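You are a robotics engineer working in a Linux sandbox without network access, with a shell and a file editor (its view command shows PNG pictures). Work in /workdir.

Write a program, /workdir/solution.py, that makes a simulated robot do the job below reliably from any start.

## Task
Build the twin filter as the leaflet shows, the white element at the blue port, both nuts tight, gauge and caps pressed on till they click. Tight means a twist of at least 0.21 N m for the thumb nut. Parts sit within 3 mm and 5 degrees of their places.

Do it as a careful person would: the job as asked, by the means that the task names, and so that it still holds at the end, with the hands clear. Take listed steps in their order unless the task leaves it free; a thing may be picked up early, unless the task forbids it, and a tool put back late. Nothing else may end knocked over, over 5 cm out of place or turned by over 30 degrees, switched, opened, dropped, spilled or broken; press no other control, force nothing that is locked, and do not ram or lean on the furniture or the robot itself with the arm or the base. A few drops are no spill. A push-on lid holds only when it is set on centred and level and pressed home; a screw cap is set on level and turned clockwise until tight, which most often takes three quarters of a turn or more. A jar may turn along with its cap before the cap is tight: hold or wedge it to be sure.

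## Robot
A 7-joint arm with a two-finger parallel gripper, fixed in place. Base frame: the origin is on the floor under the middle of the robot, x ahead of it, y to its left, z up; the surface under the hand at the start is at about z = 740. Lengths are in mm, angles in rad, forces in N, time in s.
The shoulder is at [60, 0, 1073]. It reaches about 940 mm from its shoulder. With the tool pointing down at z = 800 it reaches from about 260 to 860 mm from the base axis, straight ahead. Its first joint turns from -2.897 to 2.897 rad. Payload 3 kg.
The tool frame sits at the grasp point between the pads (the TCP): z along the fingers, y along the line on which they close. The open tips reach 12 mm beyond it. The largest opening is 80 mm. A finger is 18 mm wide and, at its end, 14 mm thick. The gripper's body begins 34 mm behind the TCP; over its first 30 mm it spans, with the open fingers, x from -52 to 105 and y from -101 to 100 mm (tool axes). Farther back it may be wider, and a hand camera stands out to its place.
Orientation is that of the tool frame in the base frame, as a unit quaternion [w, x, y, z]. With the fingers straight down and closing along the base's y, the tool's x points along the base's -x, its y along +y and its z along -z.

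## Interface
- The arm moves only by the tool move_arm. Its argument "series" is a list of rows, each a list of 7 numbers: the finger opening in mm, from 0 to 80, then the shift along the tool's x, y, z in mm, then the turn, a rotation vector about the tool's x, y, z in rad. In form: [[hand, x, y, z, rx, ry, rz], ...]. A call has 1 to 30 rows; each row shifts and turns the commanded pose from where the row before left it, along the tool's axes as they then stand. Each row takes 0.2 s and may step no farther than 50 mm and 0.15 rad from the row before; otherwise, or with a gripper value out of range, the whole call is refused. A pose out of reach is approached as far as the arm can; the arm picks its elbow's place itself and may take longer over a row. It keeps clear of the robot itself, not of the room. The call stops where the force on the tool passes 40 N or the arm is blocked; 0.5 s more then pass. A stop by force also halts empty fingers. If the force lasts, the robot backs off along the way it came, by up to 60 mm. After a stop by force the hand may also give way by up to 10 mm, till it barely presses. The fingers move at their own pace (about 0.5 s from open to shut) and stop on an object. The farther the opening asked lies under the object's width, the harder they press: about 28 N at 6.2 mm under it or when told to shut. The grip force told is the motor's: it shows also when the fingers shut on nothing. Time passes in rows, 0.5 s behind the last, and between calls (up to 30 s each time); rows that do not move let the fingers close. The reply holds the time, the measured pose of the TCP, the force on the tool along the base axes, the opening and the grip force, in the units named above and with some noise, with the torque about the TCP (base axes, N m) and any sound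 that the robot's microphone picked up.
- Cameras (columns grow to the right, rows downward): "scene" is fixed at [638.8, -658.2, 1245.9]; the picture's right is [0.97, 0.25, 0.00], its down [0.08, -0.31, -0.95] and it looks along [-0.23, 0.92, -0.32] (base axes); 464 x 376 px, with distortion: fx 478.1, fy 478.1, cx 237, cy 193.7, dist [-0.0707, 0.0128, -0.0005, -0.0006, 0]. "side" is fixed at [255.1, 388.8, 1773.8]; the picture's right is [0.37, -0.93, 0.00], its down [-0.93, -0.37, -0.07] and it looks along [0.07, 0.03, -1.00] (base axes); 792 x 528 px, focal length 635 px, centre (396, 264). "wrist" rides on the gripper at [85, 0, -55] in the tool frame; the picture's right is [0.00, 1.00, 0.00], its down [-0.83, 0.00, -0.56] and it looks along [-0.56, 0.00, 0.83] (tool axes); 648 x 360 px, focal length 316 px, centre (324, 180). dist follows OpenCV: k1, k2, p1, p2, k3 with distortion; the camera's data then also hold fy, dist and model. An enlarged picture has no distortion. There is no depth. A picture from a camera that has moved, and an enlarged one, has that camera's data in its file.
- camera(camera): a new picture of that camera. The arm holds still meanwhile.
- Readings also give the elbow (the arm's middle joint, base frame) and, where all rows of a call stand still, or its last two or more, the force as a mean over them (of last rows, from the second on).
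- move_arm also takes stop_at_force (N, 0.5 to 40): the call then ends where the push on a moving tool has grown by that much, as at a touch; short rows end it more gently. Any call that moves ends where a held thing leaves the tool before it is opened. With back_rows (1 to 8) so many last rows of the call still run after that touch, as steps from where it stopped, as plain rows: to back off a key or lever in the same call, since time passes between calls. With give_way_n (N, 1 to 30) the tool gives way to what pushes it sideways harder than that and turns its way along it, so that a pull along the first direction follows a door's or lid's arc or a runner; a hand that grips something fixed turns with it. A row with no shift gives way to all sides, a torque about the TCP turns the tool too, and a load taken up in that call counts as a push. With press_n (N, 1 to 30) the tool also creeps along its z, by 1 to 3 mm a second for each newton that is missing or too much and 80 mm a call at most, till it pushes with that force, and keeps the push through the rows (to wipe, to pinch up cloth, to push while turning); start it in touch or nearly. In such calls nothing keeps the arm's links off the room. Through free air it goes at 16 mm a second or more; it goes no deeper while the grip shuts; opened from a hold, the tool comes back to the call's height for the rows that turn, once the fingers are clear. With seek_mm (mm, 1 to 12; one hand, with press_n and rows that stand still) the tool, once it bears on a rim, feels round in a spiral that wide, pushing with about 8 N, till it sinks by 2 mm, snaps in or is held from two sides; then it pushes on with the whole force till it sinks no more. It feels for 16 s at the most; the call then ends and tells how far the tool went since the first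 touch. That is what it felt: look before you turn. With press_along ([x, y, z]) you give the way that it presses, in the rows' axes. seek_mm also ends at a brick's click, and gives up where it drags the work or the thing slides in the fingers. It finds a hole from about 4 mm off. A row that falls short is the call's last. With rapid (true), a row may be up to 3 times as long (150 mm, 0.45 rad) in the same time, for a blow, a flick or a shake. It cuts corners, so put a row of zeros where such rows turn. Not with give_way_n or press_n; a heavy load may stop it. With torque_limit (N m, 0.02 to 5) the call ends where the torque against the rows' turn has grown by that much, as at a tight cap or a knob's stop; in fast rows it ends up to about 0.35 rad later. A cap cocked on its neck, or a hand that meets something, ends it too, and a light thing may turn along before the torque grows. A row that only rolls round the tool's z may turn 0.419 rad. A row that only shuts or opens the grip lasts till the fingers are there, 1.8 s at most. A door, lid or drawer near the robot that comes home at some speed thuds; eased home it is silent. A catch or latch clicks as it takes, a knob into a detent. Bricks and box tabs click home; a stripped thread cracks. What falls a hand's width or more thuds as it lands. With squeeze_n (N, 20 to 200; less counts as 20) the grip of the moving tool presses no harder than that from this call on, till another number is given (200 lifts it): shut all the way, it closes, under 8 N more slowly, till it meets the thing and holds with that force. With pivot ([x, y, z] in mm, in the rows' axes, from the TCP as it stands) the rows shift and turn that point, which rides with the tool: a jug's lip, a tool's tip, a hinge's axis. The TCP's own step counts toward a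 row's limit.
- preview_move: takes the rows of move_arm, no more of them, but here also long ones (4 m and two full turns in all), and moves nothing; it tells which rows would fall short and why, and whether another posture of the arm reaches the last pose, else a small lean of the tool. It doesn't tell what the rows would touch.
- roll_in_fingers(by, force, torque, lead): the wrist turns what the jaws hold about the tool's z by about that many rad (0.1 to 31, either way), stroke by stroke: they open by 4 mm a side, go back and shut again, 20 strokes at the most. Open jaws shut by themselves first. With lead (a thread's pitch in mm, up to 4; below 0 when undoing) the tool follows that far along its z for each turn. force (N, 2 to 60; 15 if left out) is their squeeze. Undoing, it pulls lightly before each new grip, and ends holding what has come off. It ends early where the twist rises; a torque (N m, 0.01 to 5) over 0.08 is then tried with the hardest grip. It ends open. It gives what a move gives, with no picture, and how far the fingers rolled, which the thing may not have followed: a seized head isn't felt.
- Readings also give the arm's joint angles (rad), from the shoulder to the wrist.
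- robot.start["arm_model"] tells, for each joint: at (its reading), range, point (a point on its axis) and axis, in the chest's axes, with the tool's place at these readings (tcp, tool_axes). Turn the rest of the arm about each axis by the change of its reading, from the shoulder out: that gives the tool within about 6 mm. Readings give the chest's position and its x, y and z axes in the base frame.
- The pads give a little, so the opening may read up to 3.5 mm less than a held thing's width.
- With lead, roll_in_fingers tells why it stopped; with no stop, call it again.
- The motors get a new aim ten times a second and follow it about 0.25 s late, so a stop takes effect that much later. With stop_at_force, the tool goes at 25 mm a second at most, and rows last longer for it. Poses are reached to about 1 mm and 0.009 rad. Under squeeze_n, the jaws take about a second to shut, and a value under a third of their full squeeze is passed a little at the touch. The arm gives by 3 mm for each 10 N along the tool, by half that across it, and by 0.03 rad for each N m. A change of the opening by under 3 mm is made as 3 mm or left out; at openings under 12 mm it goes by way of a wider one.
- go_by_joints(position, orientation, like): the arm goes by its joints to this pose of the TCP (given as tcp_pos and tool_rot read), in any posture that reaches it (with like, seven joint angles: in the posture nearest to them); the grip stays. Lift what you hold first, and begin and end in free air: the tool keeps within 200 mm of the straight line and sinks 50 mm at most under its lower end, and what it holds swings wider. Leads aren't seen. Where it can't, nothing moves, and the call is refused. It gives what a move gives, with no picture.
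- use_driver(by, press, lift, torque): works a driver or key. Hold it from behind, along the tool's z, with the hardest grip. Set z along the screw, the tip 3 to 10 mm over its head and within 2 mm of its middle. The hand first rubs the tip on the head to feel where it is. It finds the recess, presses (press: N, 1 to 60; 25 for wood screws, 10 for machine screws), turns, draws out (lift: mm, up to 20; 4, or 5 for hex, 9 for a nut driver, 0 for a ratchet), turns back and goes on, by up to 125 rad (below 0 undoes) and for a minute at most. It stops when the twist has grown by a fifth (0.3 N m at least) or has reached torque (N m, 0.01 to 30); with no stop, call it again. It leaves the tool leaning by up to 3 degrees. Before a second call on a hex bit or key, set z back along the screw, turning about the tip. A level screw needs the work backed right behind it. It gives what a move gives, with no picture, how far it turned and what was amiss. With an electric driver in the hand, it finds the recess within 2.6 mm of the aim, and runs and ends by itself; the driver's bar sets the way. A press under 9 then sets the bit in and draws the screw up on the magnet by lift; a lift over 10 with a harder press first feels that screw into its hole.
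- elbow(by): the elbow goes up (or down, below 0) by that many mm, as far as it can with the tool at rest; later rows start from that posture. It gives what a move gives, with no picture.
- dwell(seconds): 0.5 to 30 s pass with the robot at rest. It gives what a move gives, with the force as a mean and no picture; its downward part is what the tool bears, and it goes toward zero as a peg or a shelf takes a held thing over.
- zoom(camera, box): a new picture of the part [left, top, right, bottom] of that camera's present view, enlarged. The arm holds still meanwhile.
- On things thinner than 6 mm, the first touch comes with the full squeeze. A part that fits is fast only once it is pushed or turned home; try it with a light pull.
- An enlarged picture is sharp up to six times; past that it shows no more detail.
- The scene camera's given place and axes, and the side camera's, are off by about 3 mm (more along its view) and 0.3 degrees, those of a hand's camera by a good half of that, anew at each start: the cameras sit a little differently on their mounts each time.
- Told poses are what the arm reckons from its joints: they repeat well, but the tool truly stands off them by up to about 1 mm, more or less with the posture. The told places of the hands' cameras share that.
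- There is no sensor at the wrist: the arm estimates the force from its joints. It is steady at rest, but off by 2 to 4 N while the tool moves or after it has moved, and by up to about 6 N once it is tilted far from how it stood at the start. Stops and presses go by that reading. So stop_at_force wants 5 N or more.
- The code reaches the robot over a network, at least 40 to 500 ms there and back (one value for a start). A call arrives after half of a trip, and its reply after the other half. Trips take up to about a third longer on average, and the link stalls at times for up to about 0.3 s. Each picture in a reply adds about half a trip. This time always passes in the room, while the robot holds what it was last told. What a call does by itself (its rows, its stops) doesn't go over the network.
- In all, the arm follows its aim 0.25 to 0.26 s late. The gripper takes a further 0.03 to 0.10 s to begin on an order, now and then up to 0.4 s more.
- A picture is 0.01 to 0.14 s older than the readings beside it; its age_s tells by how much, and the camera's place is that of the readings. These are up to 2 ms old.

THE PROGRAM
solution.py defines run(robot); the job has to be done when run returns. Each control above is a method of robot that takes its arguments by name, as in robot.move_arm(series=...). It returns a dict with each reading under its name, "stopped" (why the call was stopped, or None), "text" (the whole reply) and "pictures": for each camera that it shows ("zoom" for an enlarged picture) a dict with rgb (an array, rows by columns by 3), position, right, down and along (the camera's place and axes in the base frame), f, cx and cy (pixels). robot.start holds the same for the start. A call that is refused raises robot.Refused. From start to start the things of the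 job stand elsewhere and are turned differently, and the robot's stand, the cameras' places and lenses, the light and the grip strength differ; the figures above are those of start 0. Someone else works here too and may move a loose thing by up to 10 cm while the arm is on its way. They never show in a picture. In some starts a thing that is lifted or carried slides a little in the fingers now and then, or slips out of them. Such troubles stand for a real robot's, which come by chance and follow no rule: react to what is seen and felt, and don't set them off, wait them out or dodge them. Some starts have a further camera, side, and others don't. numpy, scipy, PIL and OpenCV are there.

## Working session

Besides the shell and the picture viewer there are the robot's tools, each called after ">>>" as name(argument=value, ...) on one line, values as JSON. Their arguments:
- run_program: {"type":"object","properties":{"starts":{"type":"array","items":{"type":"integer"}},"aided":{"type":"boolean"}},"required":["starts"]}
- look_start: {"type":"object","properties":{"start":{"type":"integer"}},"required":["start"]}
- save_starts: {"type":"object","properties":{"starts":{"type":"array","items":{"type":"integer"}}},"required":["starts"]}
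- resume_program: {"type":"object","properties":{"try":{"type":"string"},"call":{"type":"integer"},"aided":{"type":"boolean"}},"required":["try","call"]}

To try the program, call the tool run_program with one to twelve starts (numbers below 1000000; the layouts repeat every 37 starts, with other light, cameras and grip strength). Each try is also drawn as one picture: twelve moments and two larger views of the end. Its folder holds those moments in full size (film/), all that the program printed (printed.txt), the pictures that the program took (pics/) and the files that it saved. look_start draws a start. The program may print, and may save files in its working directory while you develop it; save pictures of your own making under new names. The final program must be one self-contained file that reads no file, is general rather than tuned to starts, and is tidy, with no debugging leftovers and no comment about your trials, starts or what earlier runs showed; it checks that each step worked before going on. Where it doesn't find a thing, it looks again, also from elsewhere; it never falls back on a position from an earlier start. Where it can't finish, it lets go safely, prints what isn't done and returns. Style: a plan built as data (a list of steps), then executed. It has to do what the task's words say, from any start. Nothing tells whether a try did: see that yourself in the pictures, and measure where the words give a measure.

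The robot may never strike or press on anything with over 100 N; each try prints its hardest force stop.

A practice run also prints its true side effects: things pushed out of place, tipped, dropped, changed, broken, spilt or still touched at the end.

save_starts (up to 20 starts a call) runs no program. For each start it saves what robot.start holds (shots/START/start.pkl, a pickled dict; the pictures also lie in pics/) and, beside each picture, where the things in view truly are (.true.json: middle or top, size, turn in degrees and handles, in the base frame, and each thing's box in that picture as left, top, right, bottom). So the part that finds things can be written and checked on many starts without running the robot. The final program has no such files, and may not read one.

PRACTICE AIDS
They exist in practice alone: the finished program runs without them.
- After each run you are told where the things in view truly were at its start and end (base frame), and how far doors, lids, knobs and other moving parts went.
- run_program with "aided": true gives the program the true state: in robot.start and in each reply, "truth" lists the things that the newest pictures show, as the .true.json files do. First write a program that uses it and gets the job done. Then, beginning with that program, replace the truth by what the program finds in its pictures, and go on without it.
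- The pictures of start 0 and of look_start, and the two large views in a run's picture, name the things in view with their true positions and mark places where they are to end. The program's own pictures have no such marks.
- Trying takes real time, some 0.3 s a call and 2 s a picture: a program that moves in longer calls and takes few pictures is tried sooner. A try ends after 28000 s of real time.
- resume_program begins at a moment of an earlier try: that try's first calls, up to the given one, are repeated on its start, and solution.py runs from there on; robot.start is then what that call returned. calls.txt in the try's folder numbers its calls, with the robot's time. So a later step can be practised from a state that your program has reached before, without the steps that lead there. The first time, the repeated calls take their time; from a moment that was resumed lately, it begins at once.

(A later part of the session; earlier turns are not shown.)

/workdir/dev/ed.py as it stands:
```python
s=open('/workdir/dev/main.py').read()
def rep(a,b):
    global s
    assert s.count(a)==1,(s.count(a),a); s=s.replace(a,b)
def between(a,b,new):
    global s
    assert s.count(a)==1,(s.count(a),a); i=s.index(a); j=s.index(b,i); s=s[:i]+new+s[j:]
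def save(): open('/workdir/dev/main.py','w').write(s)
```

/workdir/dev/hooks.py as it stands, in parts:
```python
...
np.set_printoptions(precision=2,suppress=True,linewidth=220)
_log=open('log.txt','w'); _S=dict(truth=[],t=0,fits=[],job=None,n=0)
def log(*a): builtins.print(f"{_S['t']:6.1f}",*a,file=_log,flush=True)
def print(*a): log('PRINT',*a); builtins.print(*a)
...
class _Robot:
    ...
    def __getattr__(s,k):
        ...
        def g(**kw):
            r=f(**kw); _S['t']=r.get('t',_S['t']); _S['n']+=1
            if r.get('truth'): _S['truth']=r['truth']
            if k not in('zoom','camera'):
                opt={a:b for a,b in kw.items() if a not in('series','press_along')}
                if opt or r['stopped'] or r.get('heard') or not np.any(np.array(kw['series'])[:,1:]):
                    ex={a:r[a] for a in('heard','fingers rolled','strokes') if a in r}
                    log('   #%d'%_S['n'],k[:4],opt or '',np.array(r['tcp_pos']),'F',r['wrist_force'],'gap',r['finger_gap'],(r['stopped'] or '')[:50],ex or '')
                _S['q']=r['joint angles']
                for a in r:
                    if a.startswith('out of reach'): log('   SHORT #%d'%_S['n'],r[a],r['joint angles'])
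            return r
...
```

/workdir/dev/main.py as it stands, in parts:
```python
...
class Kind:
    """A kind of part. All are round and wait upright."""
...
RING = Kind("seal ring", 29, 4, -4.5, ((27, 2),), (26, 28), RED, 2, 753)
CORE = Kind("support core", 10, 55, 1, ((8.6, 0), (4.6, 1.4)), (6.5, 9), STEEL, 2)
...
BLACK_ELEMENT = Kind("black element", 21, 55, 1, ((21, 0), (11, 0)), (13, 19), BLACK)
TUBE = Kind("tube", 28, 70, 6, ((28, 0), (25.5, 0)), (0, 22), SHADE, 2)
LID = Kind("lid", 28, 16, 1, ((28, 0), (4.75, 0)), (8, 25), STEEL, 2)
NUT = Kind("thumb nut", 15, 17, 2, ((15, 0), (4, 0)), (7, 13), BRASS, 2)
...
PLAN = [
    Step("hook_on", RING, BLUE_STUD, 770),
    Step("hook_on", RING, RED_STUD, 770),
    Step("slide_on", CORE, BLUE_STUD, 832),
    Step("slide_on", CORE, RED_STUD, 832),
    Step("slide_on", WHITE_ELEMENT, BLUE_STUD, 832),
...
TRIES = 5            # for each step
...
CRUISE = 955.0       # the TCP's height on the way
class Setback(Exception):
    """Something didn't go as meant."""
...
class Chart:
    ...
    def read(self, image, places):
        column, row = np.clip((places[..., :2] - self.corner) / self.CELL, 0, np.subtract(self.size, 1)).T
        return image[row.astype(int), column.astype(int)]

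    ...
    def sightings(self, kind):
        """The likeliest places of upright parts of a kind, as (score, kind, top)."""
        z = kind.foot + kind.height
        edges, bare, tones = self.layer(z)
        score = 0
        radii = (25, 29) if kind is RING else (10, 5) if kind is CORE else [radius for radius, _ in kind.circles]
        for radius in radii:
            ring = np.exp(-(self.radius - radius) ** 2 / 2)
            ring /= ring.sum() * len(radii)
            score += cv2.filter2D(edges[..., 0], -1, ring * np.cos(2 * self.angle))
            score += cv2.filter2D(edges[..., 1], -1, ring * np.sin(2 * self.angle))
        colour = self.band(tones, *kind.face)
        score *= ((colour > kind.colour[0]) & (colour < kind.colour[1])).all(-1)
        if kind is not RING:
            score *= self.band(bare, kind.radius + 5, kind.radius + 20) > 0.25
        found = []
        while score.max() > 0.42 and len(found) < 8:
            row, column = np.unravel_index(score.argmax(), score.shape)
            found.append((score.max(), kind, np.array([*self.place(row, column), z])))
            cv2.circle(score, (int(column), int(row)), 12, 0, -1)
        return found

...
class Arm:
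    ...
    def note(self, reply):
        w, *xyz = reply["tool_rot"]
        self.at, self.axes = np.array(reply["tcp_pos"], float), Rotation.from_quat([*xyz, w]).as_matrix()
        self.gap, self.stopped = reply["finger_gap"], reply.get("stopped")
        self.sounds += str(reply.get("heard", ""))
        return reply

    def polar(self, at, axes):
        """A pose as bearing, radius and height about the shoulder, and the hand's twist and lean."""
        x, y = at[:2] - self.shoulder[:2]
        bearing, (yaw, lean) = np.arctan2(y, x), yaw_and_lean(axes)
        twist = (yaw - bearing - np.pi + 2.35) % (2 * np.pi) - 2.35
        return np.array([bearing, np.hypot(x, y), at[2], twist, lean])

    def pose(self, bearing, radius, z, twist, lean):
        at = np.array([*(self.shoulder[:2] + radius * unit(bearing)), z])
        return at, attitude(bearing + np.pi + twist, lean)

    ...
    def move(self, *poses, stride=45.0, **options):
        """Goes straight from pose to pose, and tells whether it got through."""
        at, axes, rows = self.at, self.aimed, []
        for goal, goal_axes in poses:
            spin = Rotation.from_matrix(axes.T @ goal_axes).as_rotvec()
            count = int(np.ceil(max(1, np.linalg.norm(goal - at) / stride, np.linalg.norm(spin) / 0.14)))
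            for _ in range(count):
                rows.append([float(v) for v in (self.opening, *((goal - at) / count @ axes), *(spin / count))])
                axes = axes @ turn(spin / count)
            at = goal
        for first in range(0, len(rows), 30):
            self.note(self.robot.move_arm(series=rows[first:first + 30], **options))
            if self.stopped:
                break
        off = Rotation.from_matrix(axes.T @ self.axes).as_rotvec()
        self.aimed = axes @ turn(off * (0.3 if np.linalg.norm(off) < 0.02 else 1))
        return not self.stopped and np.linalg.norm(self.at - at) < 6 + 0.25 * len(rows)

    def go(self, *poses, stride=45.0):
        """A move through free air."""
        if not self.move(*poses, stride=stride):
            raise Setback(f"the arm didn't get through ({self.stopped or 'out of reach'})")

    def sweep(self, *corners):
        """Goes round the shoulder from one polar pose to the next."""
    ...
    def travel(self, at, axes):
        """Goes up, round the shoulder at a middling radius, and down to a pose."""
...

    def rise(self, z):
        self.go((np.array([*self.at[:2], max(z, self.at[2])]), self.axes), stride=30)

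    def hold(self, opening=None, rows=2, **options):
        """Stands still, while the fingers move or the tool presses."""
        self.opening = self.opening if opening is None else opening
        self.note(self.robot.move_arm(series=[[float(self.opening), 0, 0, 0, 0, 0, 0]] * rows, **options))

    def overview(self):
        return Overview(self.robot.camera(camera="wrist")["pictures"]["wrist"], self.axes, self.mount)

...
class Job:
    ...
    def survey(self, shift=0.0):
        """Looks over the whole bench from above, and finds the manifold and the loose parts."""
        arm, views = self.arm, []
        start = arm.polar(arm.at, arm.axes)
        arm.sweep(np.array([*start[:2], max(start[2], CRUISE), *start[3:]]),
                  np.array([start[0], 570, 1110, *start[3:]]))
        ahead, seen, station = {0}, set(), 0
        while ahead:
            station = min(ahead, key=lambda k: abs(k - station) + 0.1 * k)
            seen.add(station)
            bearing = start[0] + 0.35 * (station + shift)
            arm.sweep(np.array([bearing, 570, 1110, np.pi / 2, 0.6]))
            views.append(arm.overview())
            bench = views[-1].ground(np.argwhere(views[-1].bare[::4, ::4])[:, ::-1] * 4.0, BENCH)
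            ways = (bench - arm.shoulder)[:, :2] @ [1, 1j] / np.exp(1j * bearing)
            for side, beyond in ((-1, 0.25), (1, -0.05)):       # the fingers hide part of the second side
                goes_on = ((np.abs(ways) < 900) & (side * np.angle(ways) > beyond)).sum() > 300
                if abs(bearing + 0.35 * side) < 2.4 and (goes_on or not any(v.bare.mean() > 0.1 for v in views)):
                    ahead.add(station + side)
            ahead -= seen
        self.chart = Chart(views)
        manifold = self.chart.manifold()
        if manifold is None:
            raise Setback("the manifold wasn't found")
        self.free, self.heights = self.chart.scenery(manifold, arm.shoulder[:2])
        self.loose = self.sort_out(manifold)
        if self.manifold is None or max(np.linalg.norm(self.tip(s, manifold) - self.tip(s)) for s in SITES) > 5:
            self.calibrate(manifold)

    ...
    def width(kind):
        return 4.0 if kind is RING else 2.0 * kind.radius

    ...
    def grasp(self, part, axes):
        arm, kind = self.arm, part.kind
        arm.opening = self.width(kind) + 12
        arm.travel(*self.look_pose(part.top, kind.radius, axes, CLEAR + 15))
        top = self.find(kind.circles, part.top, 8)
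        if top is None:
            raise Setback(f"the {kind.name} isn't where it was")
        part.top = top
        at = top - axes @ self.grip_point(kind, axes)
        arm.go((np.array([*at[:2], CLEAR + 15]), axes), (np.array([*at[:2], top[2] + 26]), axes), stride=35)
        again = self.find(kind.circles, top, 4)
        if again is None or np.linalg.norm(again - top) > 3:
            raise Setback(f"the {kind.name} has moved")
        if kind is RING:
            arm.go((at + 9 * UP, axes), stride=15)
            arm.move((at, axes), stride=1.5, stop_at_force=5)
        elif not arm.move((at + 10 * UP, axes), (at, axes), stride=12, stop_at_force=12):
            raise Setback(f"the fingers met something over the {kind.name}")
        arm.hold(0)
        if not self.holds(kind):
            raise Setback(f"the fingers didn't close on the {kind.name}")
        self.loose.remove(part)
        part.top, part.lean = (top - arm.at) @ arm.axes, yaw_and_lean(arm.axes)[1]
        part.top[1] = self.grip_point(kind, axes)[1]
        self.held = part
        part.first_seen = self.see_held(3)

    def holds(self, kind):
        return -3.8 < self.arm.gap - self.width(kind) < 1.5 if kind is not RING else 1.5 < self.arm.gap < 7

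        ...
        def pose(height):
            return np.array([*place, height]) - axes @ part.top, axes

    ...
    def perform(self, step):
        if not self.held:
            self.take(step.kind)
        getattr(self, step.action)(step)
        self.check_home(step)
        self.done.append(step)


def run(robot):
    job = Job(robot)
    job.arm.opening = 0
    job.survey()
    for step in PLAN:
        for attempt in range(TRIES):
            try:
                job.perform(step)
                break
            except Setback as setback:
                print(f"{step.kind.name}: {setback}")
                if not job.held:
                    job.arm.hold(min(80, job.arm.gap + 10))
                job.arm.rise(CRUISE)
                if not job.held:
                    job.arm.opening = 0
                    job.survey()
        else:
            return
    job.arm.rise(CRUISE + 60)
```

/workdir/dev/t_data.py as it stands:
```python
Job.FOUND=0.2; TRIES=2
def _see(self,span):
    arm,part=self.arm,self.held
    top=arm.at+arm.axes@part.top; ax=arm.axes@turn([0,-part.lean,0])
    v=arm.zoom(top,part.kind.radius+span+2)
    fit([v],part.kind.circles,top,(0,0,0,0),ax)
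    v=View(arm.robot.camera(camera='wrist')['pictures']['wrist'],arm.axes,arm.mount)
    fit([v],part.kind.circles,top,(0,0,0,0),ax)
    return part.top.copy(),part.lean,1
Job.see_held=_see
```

```bash
cd /workdir; grep -v "fit _see" runs/015_start5/log.txt | awk '$1>150' | cut -c1-170 | head -150
```

```text
 152.2    fit find (8.6, 0) d [-1.6  0.6  0. ] tilt 0.000 share 0.64
 154.2    fit find (8.6, 0) d [-0.2 -0.2  0. ] tilt 0.000 share 0.71
 156.2    #108 move {'stop_at_force': 12} [406.4 221.  794.3] F [0.0, 0.4, 2.3] gap 32.2  
 157.4    #109 move  [406.2 220.9 793.9] F [-0.5, 0.3, 1.7] gap 19.4  
 157.4   grasped [ 0.4  0.  -1.1] seen [ 0.4  0.  -1.1] truth d [-0.19  0.5 ] z [740.0, 795.0] tilt 0
 158.8   att twist/lean [482.09   0.96  -0.  ] room 48.2 cpu 0.9
 162.3   held [ 0.4  0.  -1.1] -0.00 top z 934.8 truth d [-0.23  1.16] z [880.0, 935.0] tilt 0
 162.3    fit find (22.5, 0) d [0.  0.8 0. ] tilt 0.000 share 0.62
 169.0    #118 move {'stop_at_force': 9} [536.2  81.5 830.7] F [-0.3, -1.5, 2.8] gap 19.4 stopped in row 13: the force on the tool changed b 
 170.2    #119 move  [536.2  81.5 830.7] F [0.0, -1.4, 2.1] gap 29.3  
 173.6    fit check_home (8.6, 0) d [ 0.4  0.8 -0.6] tilt 0.000 share 0.25
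 173.6   HOME support core truth d [0.7  1.96] z [777.0, 832.0] tilt 0
 173.6 STEP #124 white element stud at the blue port [0.148, 0.138, 0.099, 2.342, -0.023, 0.661, -0.862]
 173.6   att twist/lean [548.25   0.86   0.  ] room 53.9 cpu 0.7
 177.2    fit find (21, 0) d [-0.8  0.6  0. ] tilt 0.000 share 0.59
 179.2    fit find (21, 0) d [-0.6  0.   0. ] tilt 0.000 share 0.66
 181.2    #129 move {'stop_at_force': 12} [ 595.1 -118.3  793.7] F [-0.3, -0.7, 1.3] gap 54.2  
 182.4    #130 move  [ 594.9 -118.4  793.7] F [-0.5, -0.8, 1.5] gap 41.0  
 182.4   grasped [ 0.38  0.   -1.3 ] seen [ 0.38  0.   -1.3 ] truth d [0.41 0.63] z [740.0, 795.0] tilt 0
 183.8   att twist/lean [513.35   0.89  -0.  ] room 15.6 cpu 0.9
 188.0   held [ 0.38  0.   -1.3 ] -0.00 top z 934.9 truth d [1.01 0.47] z [880.0, 935.0] tilt 0
 188.0    fit find (8.6, 0) d [0.2 0.2 0. ] tilt 0.000 share 0.43
 188.0    fit find (3, 0) d [0. 0. 0.] tilt 0.000 share 0.34
 195.2    #140 move {'stop_at_force': 9} [536.8 190.6 830.5] F [-1.6, 0.2, 1.6] gap 41.0 stopped in row 13: the force on the tool changed b 
 196.3    #141 move  [536.8 190.5 830.5] F [-1.6, 0.3, 0.6] gap 51.0  
 199.5    fit check_home (21, 0) d [ 0.   0.2 -0.8] tilt 0.000 share 0.54
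 199.5   HOME white element truth d [0.26 0.87] z [777.0, 832.0] tilt 0
 199.5 STEP #146 black element stud at the red port [0.218, 0.204, 0.222, 2.255, -0.08, 0.688, -0.773]
 199.5   att twist/lean [541.37   0.8    0.  ] room 46.3 cpu 0.9
 202.8    fit find (21, 0) d [-0.2  0.   0. ] tilt 0.000 share 0.67
 204.7    fit find (21, 0) d [-0.2 -0.6  0. ] tilt 0.000 share 0.63
 206.8    #151 move {'stop_at_force': 12} [481.3 340.  794. ] F [-1.1, 0.1, 0.5] gap 54.1  
 208.1    #152 move  [481.4 339.9 794. ] F [-0.7, 0.3, 0.8] gap 41.3  
 208.1   grasped [ 0.03  0.   -1.  ] seen [ 0.03  0.   -1.  ] truth d [-0.39  1.13] z [740.0, 795.0] tilt 0
 209.5   att twist/lean [482.07   0.82  -0.  ] room 15.7 cpu 1.0
 213.3   held [ 0.03  0.   -1.  ] -0.00 top z 935.0 truth d [0.72 1.13] z [880.0, 935.0] tilt 0
 213.3    fit find (8.6, 0) d [0.2 1.  0. ] tilt 0.000 share 0.25
 213.3    fit find (3, 0) d [-0.6 -0.4  0. ] tilt 0.000 share 0.31
 220.5    #162 move {'stop_at_force': 9} [535.5  81.5 830.7] F [-0.9, 0.0, 1.6] gap 41.3 stopped in row 13: the force on the tool changed b 
 221.8    #163 move  [535.5  81.5 830.7] F [-0.6, -0.1, 1.2] gap 51.2  
 224.9    fit check_home (21, 0) d [ 0.6  1.2 -0.6] tilt 0.000 share 0.48
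 224.9   HOME black element truth d [0.8  2.56] z [777.0, 832.0] tilt 0
 224.9 STEP #168 tube stud at the blue port [0.072, 0.131, 0.154, 2.354, -0.033, 0.658, -0.733]
 224.9   att twist/lean [715.71   0.76   0.  ] room 63.9 cpu 0.1
 224.9   att twist/lean [730.08  -0.18   0.  ] room 39.5 cpu 0.6
 229.9    fit find (28, 0) d [0. 0. 0.] tilt 0.000 share 0.55
 231.4    fit find (28, 0) d [-3.  1.  0.] tilt 0.000 share 0.03
 231.4 PRINT tube: the tube has moved
 233.0    #173 move  [ 697.7 -326.3  835.4] F [-1.0, 0.1, 1.2] gap 78.2  
 251.9 survey cpu 12.8 9 [('blue ca', 646, 227), ('red cap', 635, -31), ('thumb n', 629, 308), ('thumb n', 754, -124), ('tube', 730, -274), ('lid', 494, 476), ('lid', 407
 251.9 STEP #189 tube stud at the blue port [0.738, 0.133, 0.759, 1.881, -0.688, 1.375, -1.138]
 251.9   att twist/lean [723.55   1.59   0.  ] room 77.0 cpu 0.1
 251.9   att twist/lean [729.05  -0.18   0.  ] room 42.2 cpu 0.4
 271.2    fit find (28, 0) d [ 0.4 -0.6  0. ] tilt 0.000 share 0.50
 272.9    fit find (28, 0) d [ 0.  -0.4  0. ] tilt 0.000 share 0.58
 275.1    #194 move {'stop_at_force': 12} [ 730.2 -274.3  804. ] F [0.1, -1.2, 2.1] gap 67.8  
 276.6    #195 move  [ 730.1 -274.2  803.9] F [-0.1, -1.2, 1.8] gap 55.5  
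 276.6   grasped [ 0.03  0.   -6.1 ] seen [ 0.03  0.   -6.1 ] truth d [-0.09  1.22] z [740.0, 810.0] tilt 0
 278.0   att twist/lean [513.16   1.59   0.  ] room 11.7 cpu 0.7
 283.5   held [ 0.03  0.   -6.1 ] 0.00 top z 952.8 truth d [-0.94  1.24] z [883.0, 953.0] tilt 0
 283.5    fit find (21, 0) d [ 0.4 -0.2  0. ] tilt 0.000 share 0.52
 283.5    fit find (3, 0) d [0.  0.6 0. ] tilt 0.000 share 0.35
 290.9    #205 move {'stop_at_force': 9} [536.8 191.  833.7] F [-1.1, -1.9, 2.5] gap 55.5 stopped in row 14: the force on the tool changed b 
 292.2    #206 move  [536.8 191.  833.6] F [-0.4, -1.7, 1.4] gap 65.4  
 295.3    fit check_home (28, 0) d [-0.6  1.  -1. ] tilt 0.000 share 0.54
 295.3   HOME tube truth d [-0.74  1.37] z [770.0, 840.0] tilt 0
 295.3 STEP #211 tube stud at the red port [0.035, 0.152, 0.41, 2.342, -0.101, 0.661, -1.447]
 295.3   att twist/lean [729.05  -0.18   0.  ] room 42.2 cpu 0.6
 300.3    fit find (28, 0) d [ 2.2 -0.6  0. ] tilt 0.000 share 0.48
 302.1    fit find (28, 0) d [-0.4  0.4  0. ] tilt 0.000 share 0.49
 304.4    #216 move {'stop_at_force': 12} [712.7 328.6 803.7] F [-1.3, 0.7, 2.0] gap 68.5  
 305.6    #217 move  [712.7 328.6 804. ] F [-1.4, 0.2, 2.5] gap 55.8  
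 305.6   grasped [ 0.03  0.   -6.  ] seen [ 0.03  0.   -6.  ] truth d [0.32 0.42] z [740.0, 810.0] tilt 0
 307.0   att twist/lean [482.15   0.12   0.  ] room 11.7 cpu 0.6
 310.6   held [ 0.03  0.   -6.  ] 0.00 top z 950.6 truth d [0.62 1.12] z [880.0, 951.0] tilt 0
 310.6    fit find (21, 0) d [0.2 1.  0. ] tilt 0.000 share 0.45
 310.6    fit find (3, 0) d [-0.6 -0.8  0. ] tilt 0.000 share 0.46
 318.2    #227 move {'stop_at_force': 9} [535.2  80.9 833.9] F [-0.9, 0.3, 2.4] gap 55.8 stopped in row 14: the force on the tool changed b 
 319.4    #228 move  [534.6  81.2 834. ] F [0.0, 0.3, 2.1] gap 64.8  
 322.8    fit check_home (28, 0) d [ 1.   0.  -0.8] tilt 0.000 share 0.55
 322.8   HOME tube truth d [0.8  0.26] z [770.0, 840.0] tilt 0
 322.8 STEP #233 lid stud at the blue port [0.115, 0.143, 0.063, 2.335, -0.021, 0.661, -0.096]
 322.8   att twist/lean [644.74   0.09   0.  ] room 12.0 cpu 0.3
 322.8   att twist/lean [403.1    0.12   0.  ] room 12.0 cpu 0.1
 327.2    fit find (28, 0) d [ 1.8 -0.8  0. ] tilt 0.000 share 0.53
 329.2    fit find (28, 0) d [-0.6 -0.4  0. ] tilt 0.000 share 0.54
 331.2    #238 move {'stop_at_force': 12} [496.6 475.2 754.9] F [-1.1, -0.1, 1.6] gap 67.8  
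 332.4    #239 move  [496.6 475.  754.9] F [-0.8, -0.4, 1.3] gap 55.4  
 332.4   grasped [-0.17  0.   -1.1 ] seen [-0.17  0.   -1.1 ] truth d [0.3  0.87] z [740.0, 756.0] tilt 0
 333.8   att twist/lean [513.11   0.12  -0.  ] room 4.6 cpu 0.7
 338.1   held [-0.17  0.   -1.1 ] -0.00 top z 896.7 truth d [0.65 0.22] z [881.0, 897.0] tilt 0
 338.1    fit find (28, 0) d [0.  0.6 0. ] tilt 0.000 share 0.48
 338.1    fit find (3, 0) d [ 0.4 -0.4  0. ] tilt 0.000 share 0.42
 342.9    #249 move {'stop_at_force': 9} [536.6 191.4 852.3] F [-2.0, -0.8, 1.9] gap 55.4 stopped in row 6: the force on the tool changed by 
 354.5    #250 move {'press_n': 12, 'seek_mm': 3} [537.2 190.9 850.5] F [-2.0, -0.2, 1.9] gap 55.4 stopped in row 4: it sank and bears again, or is h 
 359.3    #251 move {'press_n': 12, 'seek_mm': 3} [536.7 190.4 850. ] F [-0.7, 1.1, 1.1] gap 55.4 stopped in row 4: it sank and bears again, or is h 
 365.3    #252 move {'press_n': 12, 'seek_mm': 3} [536.1 190.7 850.4] F [3.4, 1.2, 0.5] gap 55.4 stopped in row 4: it sank and bears again, or is h 
 365.3 PRINT lid: the lid doesn't go onto the stud at the blue port
 366.8 Traceback (most recent call last):
  File "solution.py", line 896, in run
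    job.perform(step)
    ~~~~~~~~~~~^^^^^^
  File "solution.py", line 950, in g
    t0=_time.process_time(); r=f(s,*a,**k); after(s,r,_time.process_time()-t0,*a); return r
                               ~^^^^^^^^^^
  File "solution.py", line 884, in perform
    getattr(self, step.action)(step)
    ~~~~~~~~~~~~~~~~~~~~~~~~~~^^^^^^
  File "solution.py", line 856, in slide_on
    self.lower(step, step.top)
    ~~~~~~~~~~^^^^^^^^^^^^^^^^
  File "solution.py", line 825, in lower
    raise Setback(f"the {part.kind.name} doesn't go onto the {step.site.name}")
<run_path>.Setback: the lid doesn't go onto the stud at the blue port
During handling of the above exception, another exception occurred:
Traceback (most recent call last):
  File "solution.py", line 961, in run
    try: _run(_Robot(robot))
         ~~~~^^^^^^^^^^^^^^^
  File "solution.py", line 902, in run
    job.arm.rise(CRUISE)
    ~~~~~~~~~~~~^^^^^^^^
  File "solution.py", line 482, in rise
    self.go((np.array([*self.at[:2], max(z, self.at[2])]), self.axes), stride=30)
    ~~~~~~~^^^^^^^^^^^^^^^^^^^^^^^^^^^^^^^^^^^^^^^^^^^^^^^^^^^^^^^^^^^^^^^^^^^^^^
  File "solution.py", line 458, in go
    raise Setback(f"the arm didn't get through ({self.stopped or 'out of reach'})")
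<run_path>.Setback: the arm didn't get through (out of reach)
```

```bash
cd /workdir; grep -v "fit _see" runs/015_start3/log.txt | tail -48 | head -26 | cut -c1-250;  grep -v "fit _see" runs/015_start14/log.txt | grep -v "^  File\|^    [a-z~]" | tail -60 | cut -c1-250
```

```text
 212.4 Traceback (most recent call last):
  File "solution.py", line 896, in run
    job.perform(step)
    ~~~~~~~~~~~^^^^^^
  File "solution.py", line 950, in g
    t0=_time.process_time(); r=f(s,*a,**k); after(s,r,_time.process_time()-t0,*a); return r
                               ~^^^^^^^^^^
  File "solution.py", line 884, in perform
    getattr(self, step.action)(step)
    ~~~~~~~~~~~~~~~~~~~~~~~~~~^^^^^^
  File "solution.py", line 856, in slide_on
    self.lower(step, step.top)
    ~~~~~~~~~~^^^^^^^^^^^^^^^^
  File "solution.py", line 809, in lower
    place, yaw = self.aim(step, part.lean, top)
                 ~~~~~~~~^^^^^^^^^^^^^^^^^^^^^^
  File "solution.py", line 797, in aim
    self.check_held()
    ~~~~~~~~~~~~~~~^^
  File "solution.py", line 950, in g
    t0=_time.process_time(); r=f(s,*a,**k); after(s,r,_time.process_time()-t0,*a); return r
                               ~^^^^^^^^^^
  File "solution.py", line 736, in check_held
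    raise Setback(f"the {part.kind.name} slipped out")
<run_path>.Setback: the white element slipped out

 302.0    fit find (28, 0) d [-0.2 -0.2  0. ] tilt 0.000 share 0.60
 304.6    #194 move {'stop_at_force': 12} [816.8 242.6 803.2] F [-1.8, 0.3, 1.2] gap 68.4  
 305.9    #195 move  [816.6 242.6 803. ] F [-1.8, 0.2, 1.2] gap 55.2  
 305.9   grasped [ 0.13  0.   -7.  ] seen [ 0.13  0.   -7.  ] truth d [-0.64 -0.48] z [740.0, 810.0] tilt 0
 308.2   att twist/lean [545.55   1.58   0.  ] room 11.6 cpu 0.8
 314.0   held [ 0.13  0.   -7.  ] 0.00 top z 950.6 truth d [ 0.48 -0.31] z [881.0, 951.0] tilt 0
 314.0    fit find (21, 0) d [0.4 1.4 0. ] tilt 0.000 share 0.46
 314.0    fit find (3, 0) d [-0.6 -1.6  0. ] tilt 0.000 share 0.51
 322.8    #205 move {'stop_at_force': 9} [376.2 444.3 832.9] F [-1.0, -0.6, 0.8] gap 55.2 stopped in row 14: the force on the tool changed b 
 324.3    #206 move  [376.2 444.3 832.9] F [-0.8, -0.5, 0.5] gap 65.1  
 328.2    fit check_home (28, 0) d [-0.8  1.2 -1.4] tilt 0.000 share 0.57
 328.2   HOME tube truth d [0.21 0.04] z [770.0, 840.0] tilt 0
 328.2 STEP #211 lid stud at the blue port [0.372, 0.274, 0.644, 2.224, -0.253, 0.712, -1.335]
 328.2   att twist/lean [614.37   1.49   0.  ] room 12.0 cpu 0.1
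 328.2   att twist/lean [729.74   1.5    0.  ] room 12.0 cpu 0.9
 333.7    fit find (28, 0) d [-1.4 -0.8  0. ] tilt 0.000 share 0.44
 336.1    fit find (28, 0) d [ 0.  -1.2  0. ] tilt 0.000 share 0.55
 338.6    #216 move {'stop_at_force': 12} [661.6 118.6 755.2] F [-0.8, -0.7, 1.0] gap 68.1  
 340.1    #217 move  [661.6 118.6 755.2] F [-0.8, 0.4, 0.6] gap 55.2  
 340.1   grasped [ 0.27  0.   -0.8 ] seen [ 0.27  0.   -0.8 ] truth d [-0.63 -0.33] z [740.0, 756.0] tilt 0
 342.2   att twist/lean [541.41   1.5   -0.  ] room 4.6 cpu 0.8
 347.0   held [ 0.27  0.   -0.8 ] -0.00 top z 895.3 truth d [ 0.33 -0.79] z [880.0, 896.0] tilt 0
 347.0    fit find (28, 0) d [-0.6  0.   0. ] tilt 0.000 share 0.45
 347.0    fit find (3, 0) d [0.8 0.  0. ] tilt 0.000 share 0.36
 353.4    #227 move {'stop_at_force': 9} [456.5 368.9 852.3] F [-2.4, 0.8, 1.2] gap 55.5 stopped in row 6: the force on the tool changed by 
 366.0    #228 move {'press_n': 12, 'seek_mm': 3} [456.3 368.2 851.3] F [3.7, 4.3, -0.5] gap 55.2 stopped in row 4: it sank and bears again, or is h 
 383.6    #229 move {'press_n': 12, 'seek_mm': 3} [455.6 368.7 848. ] F [4.4, 0.0, 5.6] gap 55.2  
 385.4    #230 move  [455.6 368.7 848. ] F [0.6, 0.9, 0.9] gap 65.4  
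 389.4    fit check_home (28, 0) d [-1.   1.2 -2.8] tilt 0.000 share 0.37
 389.4   NOT HOME lid truth d [-0.83 -0.39] z [833.0, 849.0] tilt 0
 389.4 STEP #235 lid stud at the red port [0.23, 0.262, 0.585, 2.222, -0.22, 0.712, -1.258]
 389.4   att twist/lean [729.74   1.43   0.  ] room 12.0 cpu 0.7
 393.6    fit find (28, 0) d [ 0.2 -1.2  0. ] tilt 0.000 share 0.59
 395.9    fit find (28, 0) d [ 0.4 -0.8  0. ] tilt 0.000 share 0.58
 398.4    #240 move {'stop_at_force': 12} [434.6 624.  754.5] F [-0.4, 0.2, 0.7] gap 68.4  
 399.9    #241 move  [434.6 623.9 754.5] F [-0.7, -0.3, 1.1] gap 54.6  
 399.9   grasped [-0.32  0.   -1.5 ] seen [-0.32  0.   -1.5 ] truth d [-0.35 -0.1 ] z [740.0, 756.0] tilt 0
 402.2   att twist/lean [545.43   1.44  -0.  ] room 4.6 cpu 0.9
 406.2   held [-0.32  0.   -1.5 ] -0.00 top z 895.4 truth d [-0.37 -0.41] z [879.0, 895.0] tilt 0
 406.2    fit find (28, 0) d [0.  0.2 0. ] tilt 0.000 share 0.45
 406.2    fit find (3, 0) d [ 0.  -0.4  0. ] tilt 0.000 share 0.39
 412.4    #251 move {'stop_at_force': 9} [377.4 443.3 852.4] F [-0.8, 0.3, 1.2] gap 54.6 stopped in row 6: the force on the tool changed by 
 430.0    #252 move {'press_n': 12, 'seek_mm': 3} [377.7 441.2 851.9] F [-4.4, -9.6, 8.4] gap 53.7  
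 447.0    #253 move {'press_n': 12, 'seek_mm': 3} [376.5 440.  851.5] F [0.8, -2.2, 6.1] gap 54.0  
 462.2    #254 move {'press_n': 12, 'seek_mm': 3} [376.6 437.4 851.6] F [-2.3, 0.3, 1.9] gap 53.7 stopped in row 4: it sank and bears again, or is h 
 462.2 PRINT lid: the lid doesn't go onto the stud at the red port
 463.9 STEP #255 lid stud at the red port [0.215, 0.134, 0.73, 2.286, -0.129, 0.702, -1.342]
 463.9   att twist/lean [545.35   1.44  -0.  ] room 4.6 cpu 0.9
 466.4 PRINT lid: the arm didn't get through (out of reach)
 467.7 Traceback (most recent call last):
                               ~^^^^^^^^^^
                 ~~~~~~~~^^^^^^^^^^^^^^^^^^^^^^
<run_path>.Setback: the arm didn't get through (out of reach)

During handling of the above exception, another exception occurred:

Traceback (most recent call last):
<run_path>.Setback: the arm didn't get through (out of reach)
```

```bash
cd /workdir; grep -v "fit _see" runs/015_start3/log.txt | awk '$1+0>150' | cut -c1-250 | head -40; tail -12 runs/015_start5/calls.txt | cut -c1-400; cat runs/015_start5/printed.txt | tail -3; grep -n "tube" runs/015_start0/log.txt | cut -c1-200 | head
```

```text
 150.5    fit find (8.6, 0) d [-0.4 -0.6  0. ] tilt 0.000 share 0.62
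 152.6    #107 move {'stop_at_force': 12} [ 51.8 522.4 793.2] F [0.6, -1.5, 0.1] gap 31.9  
 153.8    #108 move  [ 51.7 522.5 793.4] F [0.6, -1.4, 0.3] gap 19.1  
 153.8   grasped [-0.17  0.   -1.6 ] seen [-0.17  0.   -1.6 ] truth d [1.2  0.37] z [740.0, 795.0] tilt 0
 155.2   att twist/lean [442.06  -0.65  -0.  ] room 30.6 cpu 1.0
 159.6   held [-0.17  0.   -1.6 ] -0.00 top z 936.4 truth d [1.05 0.16] z [881.0, 936.0] tilt 0
 159.6    fit find (22.5, 0) d [-0.4 -0.2  0. ] tilt 0.000 share 0.62
 166.6    #117 move {'stop_at_force': 9} [321.3 357.4 830.4] F [-0.1, -1.5, 3.0] gap 19.1 stopped in row 13: the force on the tool changed b 
 167.8    #118 move  [320.6 357.3 830.5] F [-0.3, -0.6, 0.0] gap 29.3  
 171.3    fit check_home (8.6, 0) d [0.2 0.2 1.8] tilt 0.000 share 0.19
 171.3   NOT HOME support core truth d [1.31 0.1 ] z [777.0, 832.0] tilt 0
 171.3 STEP #123 white element stud at the blue port [-0.333, 0.185, 1.194, 2.435, -0.286, 0.663, 0.791]
 171.3   att twist/lean [388.07  -0.58   0.  ] room 38.5 cpu 0.4
 174.8    fit find (21, 0) d [2.6 0.4 0. ] tilt 0.000 share 0.62
 176.8    fit find (21, 0) d [-0.2  0.4  0. ] tilt 0.000 share 0.59
 178.8    #128 move {'stop_at_force': 12} [432.2 118.3 794.3] F [-1.1, -0.6, 0.2] gap 54.1  
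 180.1    #129 move  [432.2 118.4 794.2] F [-1.2, -0.7, 0.1] gap 40.3  
 180.1   grasped [-0.04  0.   -0.8 ] seen [-0.04  0.   -0.8 ] truth d [ 0.76 -0.39] z [740.0, 795.0] tilt 0
 181.7   att twist/lean [471.31  -0.74   0.  ] room 15.7 cpu 0.9
 184.5    #133 move  [423.9 216.2 955.2] F [1.9, -0.7, -1.2] gap 0.0 stopped in row 6: the held thing left the tool; th {'heard': 'thud'}
 184.5 PRINT white element: the arm didn't get through (stopped in row 6: the held thing left the tool; the commanded pose is now the measured one)
 185.3 STEP #134 white element stud at the blue port [-0.452, -0.34, 1.018, 2.602, 0.421, 0.768, 0.302]
 185.3   att twist/lean [471.31  -0.74   0.  ] room 15.7 cpu 0.9
 188.5 PRINT white element: the white element slipped out
 189.7    #136 move  [289.3 455.8 934.1] F [-0.7, -1.1, 1.3] gap 9.9  
 212.4    SHORT #151 row 3 (row 3: the arm would meet the robot's body; short by 29.0 mm and 0.052 rad) [-0.616, -0.103, 2.747, 1.895, -0.574, 1.311, -1.208]
 212.4 Traceback (most recent call last):
242 333.8 s move_arm
243 338.1 s move_arm
244 338.3 s zoom
245 338.6 s camera
246 338.8 s zoom
247 339.1 s zoom
248 340.4 s move_arm
249 342.9 s move_arm
250 354.5 s move_arm
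251 359.3 s move_arm
252 365.3 s move_arm
253 366.8 s move_arm
  File "solution.py", line 458, in go
    raise Setback(f"the arm didn't get through ({self.stopped or 'out of reach'})")
<run_path>.Setback: the arm didn't get through (out of reach)
2:  62.7 survey cpu 21.6 15 [('seal ri', 416, 588), ('seal ri', 464, 526), ('blue ca', 368, 648), ('thumb n', 589, 426), ('lid', 19, 565), ('thumb n', 301, 616), ('red cap', 553, 495), ('tube', 547, 2
116: 229.7 STEP #167 tube stud at the blue port [-1.093, -0.442, 1.963, 2.274, 0.593, 0.784, 0.239]
121: 235.9 PRINT tube: the tube has moved
123: 260.3 survey cpu 13.9 9 [('thumb n', 297, 618), ('thumb n', 588, 431), ('blue ca', 366, 650), ('red cap', 552, 498), ('tube', 149, 437), ('tube', 575, 225), ('lid', 17, 566), ('gauge', 636, 474),
124: 260.3 STEP #188 tube stud at the blue port [-0.607, -0.101, 2.728, 1.899, -0.571, 1.307, -1.213]
143: 299.4   NOT HOME tube truth d [-1.24  0.17] z [770.0, 840.0] tilt 0
144: 299.4 STEP #210 tube stud at the red port [-0.827, -0.34, 2.035, 2.311, 0.469, 0.726, -1.869]
162: 326.3   HOME tube truth d [-0.19 -0.12] z [770.0, 840.0] tilt 0
```

View /workdir/runs/015_start5/film.png

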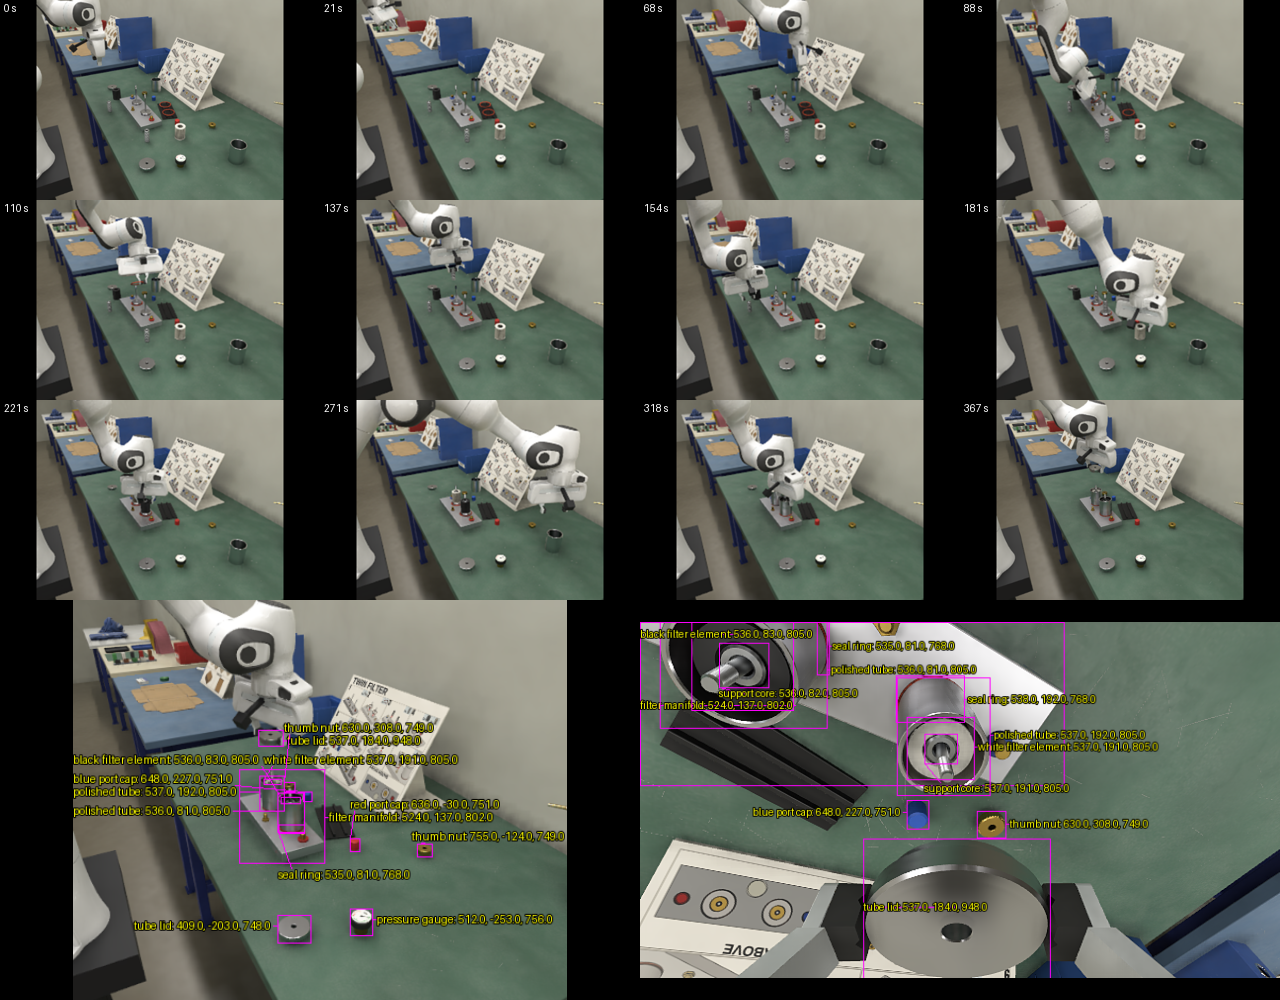

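```bash
cd /workdir/dev; python fv.py 015_start14 | tr '|' '\n' | awk '$1>75' | tr '\n' '|'
```

```text
 76 find 3 t218 | 77 check_ 21 t233 | 78 find 21 t237 | 79 find 21 t239 | 80 _see 21 t243 | 81 _see 21 t243 | 82 _see 21 t249 | 83 _see 21 t249 | 84 find 8.6 t249 | 85 find 3 t249 | 86 check_ 21 t263 | 87 find 28 t267 | 88 find 28 t270 | 89 _see 28 t274 | 90 _see 28 t274 | 91 _see 28 t281 | 92 _see 28 t281 | 93 find 21 t281 | 94 find 3 t281 | 95 check_ 28 t295 | 96 find 28 t300 | 97 find 28 t302 | 98 _see 28 t306 | 99 _see 28 t306 | 100 _see 28 t314 | 101 _see 28 t314 | 102 find 21 t314 | 103 find 3 t314 | 104 check_ 28 t328 | 105 find 28 t334 | 106 find 28 t336 | 107 _see 28 t340 | 108 _see 28 t340 | 109 _see 28 t347 | 110 _see 28 t347 | 111 find 28 t347 | 112 find 3 t347 | 113 check_ 28 t389 | 114 find 28 t394 | 115 find 28 t396 | 116 _see 28 t400 | 117 _see 28 t400 | 118 _see 28 t406 | 119 _see 28 t406 | 120 find 28 t406 | 121 find 3 t406|
```

```bash
cd /workdir/dev; python fv.py 015_start14 4 440 78 79 82 83 84 86 87 88 91 92 93 95 105 106 109 110 111 113
```

```text
(no output)
```

View /tmp/a.png

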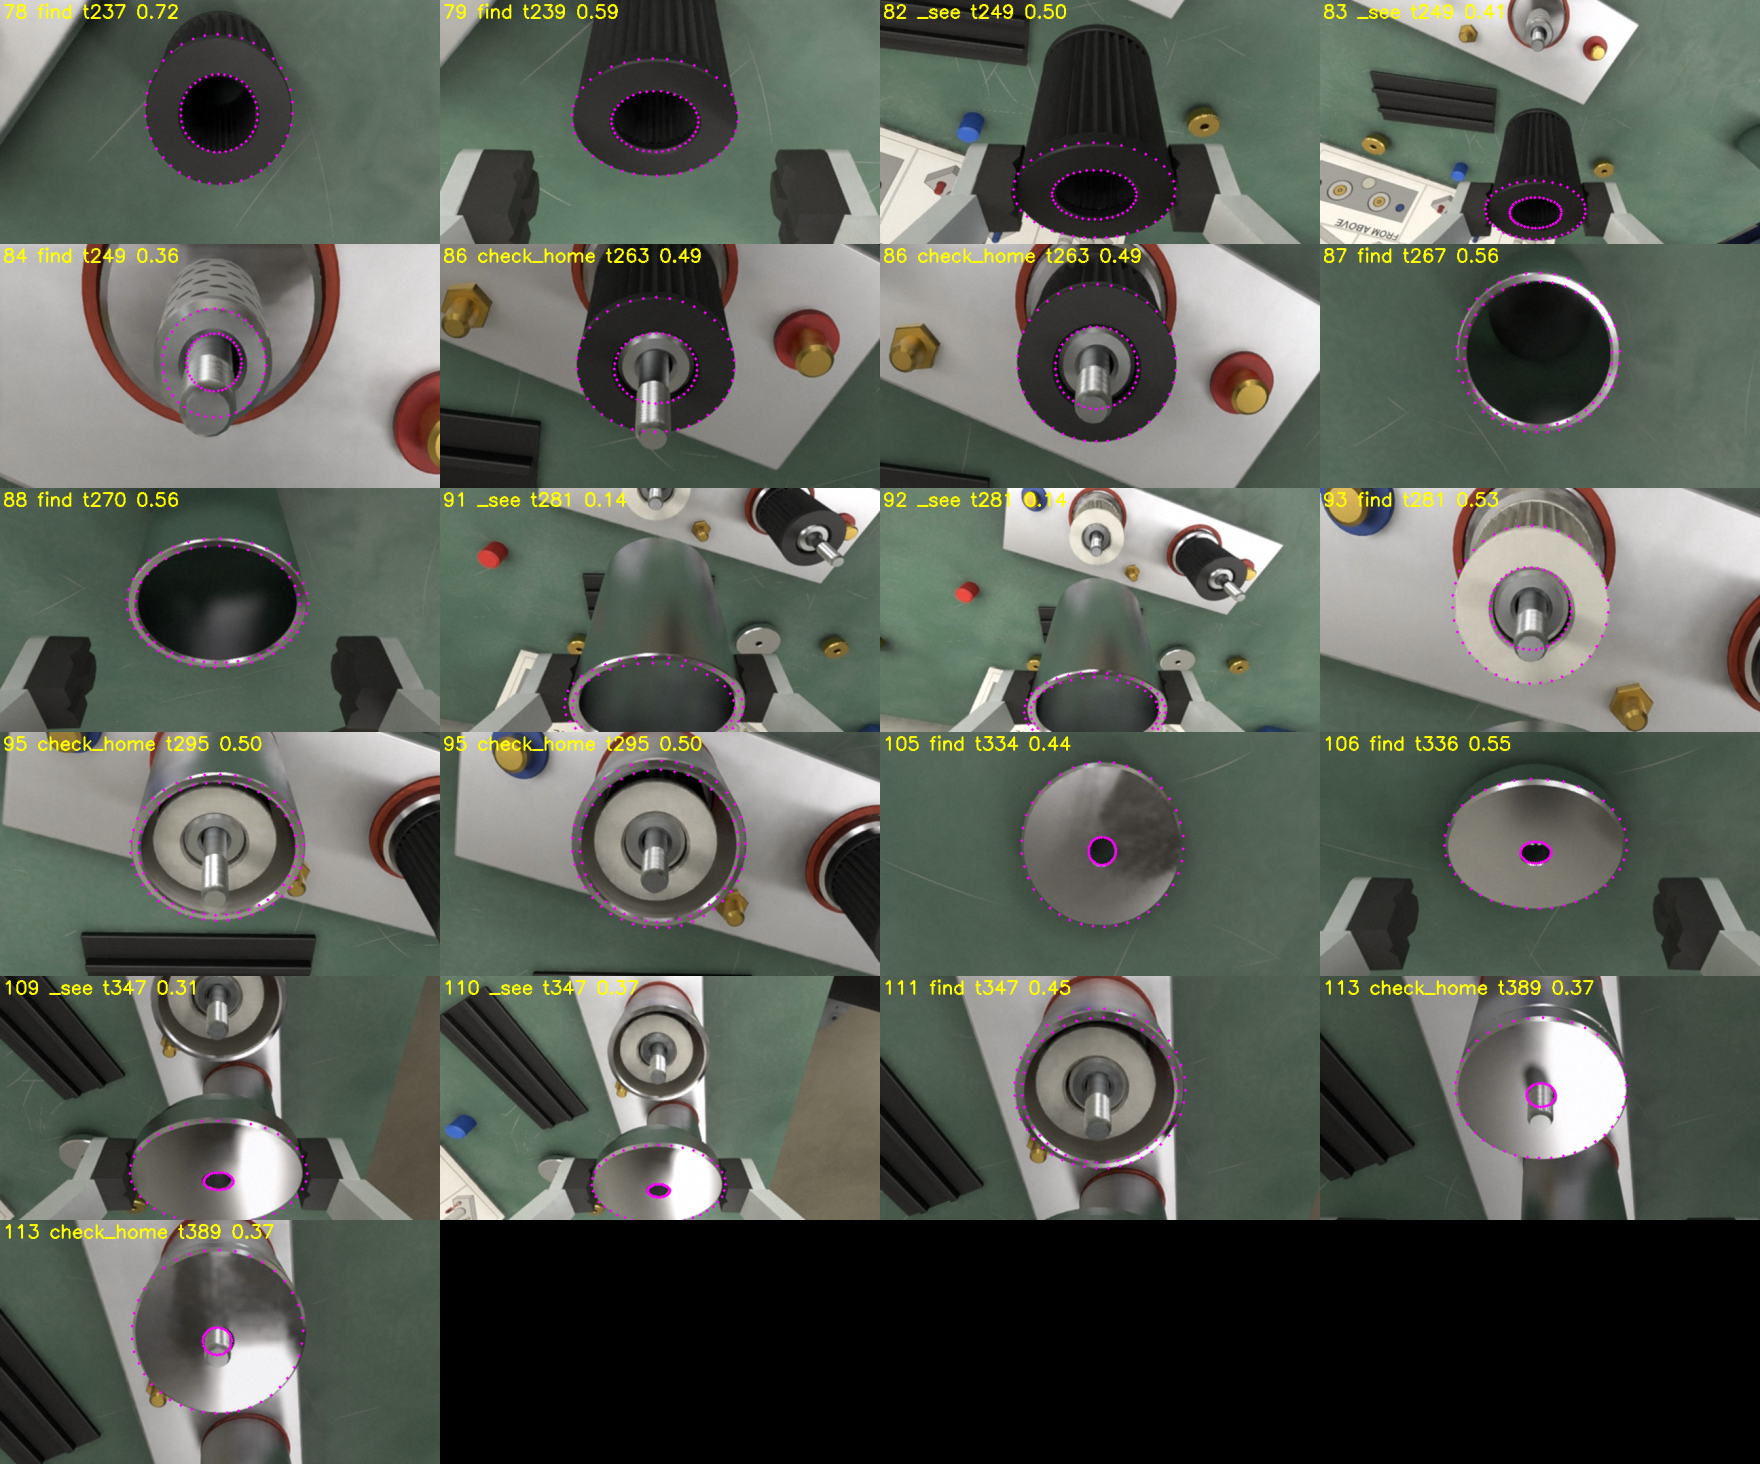

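```bash
cd /workdir/dev; cat > e9.py <<'E'
from ed import *
rep('LID = Kind("lid", 28, 16, 1, ((28, 0), (4.75, 0))','LID = Kind("lid", 28, 16, -4.5, ((27, 0), (4.75, 0))')
rep('TUBE = Kind("tube", 28, 70, 6, ((28, 0), (25.5, 0))','TUBE = Kind("tube", 28, 70, 2, ((27.3, 0), (25.2, 0.6))')
rep("radii = (25, 29) if kind is RING else (10, 5) if kind is CORE else [radius for radius, _ in kind.circles]",
    "radii = {RING: (25, 29), CORE: (10, 5), TUBE: (28, 25.5), LID: (28, 4.75)}.get(kind) or [radius for radius, _ in kind.circles]")
rep('''        self.gap, self.stopped = reply["finger_gap"], reply.get("stopped")
''','''        self.gap, self.stopped, self.joints = reply["finger_gap"], reply.get("stopped"), reply["joint angles"]
''')
rep('''        if not self.move(*poses, stride=stride):
            raise''','''        if not (self.move(*poses, stride=stride) or not self.stopped and self.near(poses[-1][0], 25)
                and self.move(poses[-1], stride=stride)):
            raise''')
rep('''        return not self.stopped and np.linalg.norm(self.at - at) < 6 + 0.25 * len(rows)
''','''        return not self.stopped and self.near(at, 6 + 0.25 * len(rows))

    def near(self, at, limit):
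        return np.linalg.norm(self.at - at) < limit
''')
rep('''    def rise(self, z):''','''    def unwind(self):
        """Brings the elbow back over the line to the hand, if it has wandered off."""
        if abs(self.joints[2]) > 0.9:
            bearing, _, _, twist, _ = self.polar(self.at, self.axes)
            self.travel(*self.pose(bearing, 480, 1060, twist, 0.0))
            *xyz, w = Rotation.from_matrix(self.axes).as_quat()
            like = [bearing, -0.1, 0, 2.1, 0, 0.7, -twist]
            try:
                self.note(self.robot.go_by_joints(position=self.at.tolist(), orientation=[float(v) for v in (w, *xyz)],
                                                  like=[float(angle) for angle in like]))
            except self.robot.Refused:
                return
            self.aimed = self.axes

    def rise(self, z):''')
rep('''[[float(self.opening), 0, 0, 0, 0, 0, 0]] * rows, **options))
''','''[[float(self.opening), 0, 0, 0, 0, 0, 0]] * rows, **options))
        if options:
            self.aimed = self.axes
''')
rep('''        arm.opening = self.width(kind) + 12
''','''        arm.unwind()
        arm.opening = self.width(kind) + 12
''')
rep('''        start = arm.polar(arm.at, arm.axes)
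        arm.sweep(''','''        arm.unwind()
        start = arm.polar(arm.at, arm.axes)
        arm.sweep(''')
rep('''            raise Setback(f"the arm didn't get through ({self.stopped or 'out of reach'})")''','''            raise Setback(f"the arm didn't get through ({self.stopped or 'out of reach'})")''')
between("def run(robot):","    job.arm.rise(CRUISE + 60)",'''def run(robot):
    job = Job(robot)
    job.arm.opening = 0
    job.survey()
    for step in PLAN:
        for attempt in range(TRIES):
            try:
                if attempt:
                    if job.held and not job.holds(job.held.kind):
                        job.held = None
                    if not job.held:
                        job.arm.hold(min(80, job.arm.gap + 10))
                    job.arm.rise(CRUISE)
                    if not job.held:
                        job.arm.opening = 0
                        job.survey()
                job.perform(step)
                break
            except Setback as setback:
                print(f"{step.kind.name}: {setback}")
        else:
            return
''')
save()
E
python e9.py
python - <<'E'
s=open('/workdir/dev/hooks.py').read()
s=s.replace("not np.any(np.array(kw['series'])[:,1:])","'series' in kw and not np.any(np.array(kw['series'])[:,1:])")
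s=s.replace("opt={a:b for a,b in kw.items() if a not in('series','press_along')}","opt={a:b for a,b in kw.items() if a not in('series','press_along','position','orientation','like')}\n                if k=='go_by_joints': opt=dict(q0=_S['q'],q=r['joint angles'])")
s=s.replace("_S=dict(truth=[],","_S=dict(q=None,truth=[],")
open('/workdir/dev/hooks.py','w').write(s)
E
sed -i 's/TRIES=2/TRIES=3/' t_data.py; cat main.py hooks.py t_data.py > ../solution.py
```

```text
(no output)
```

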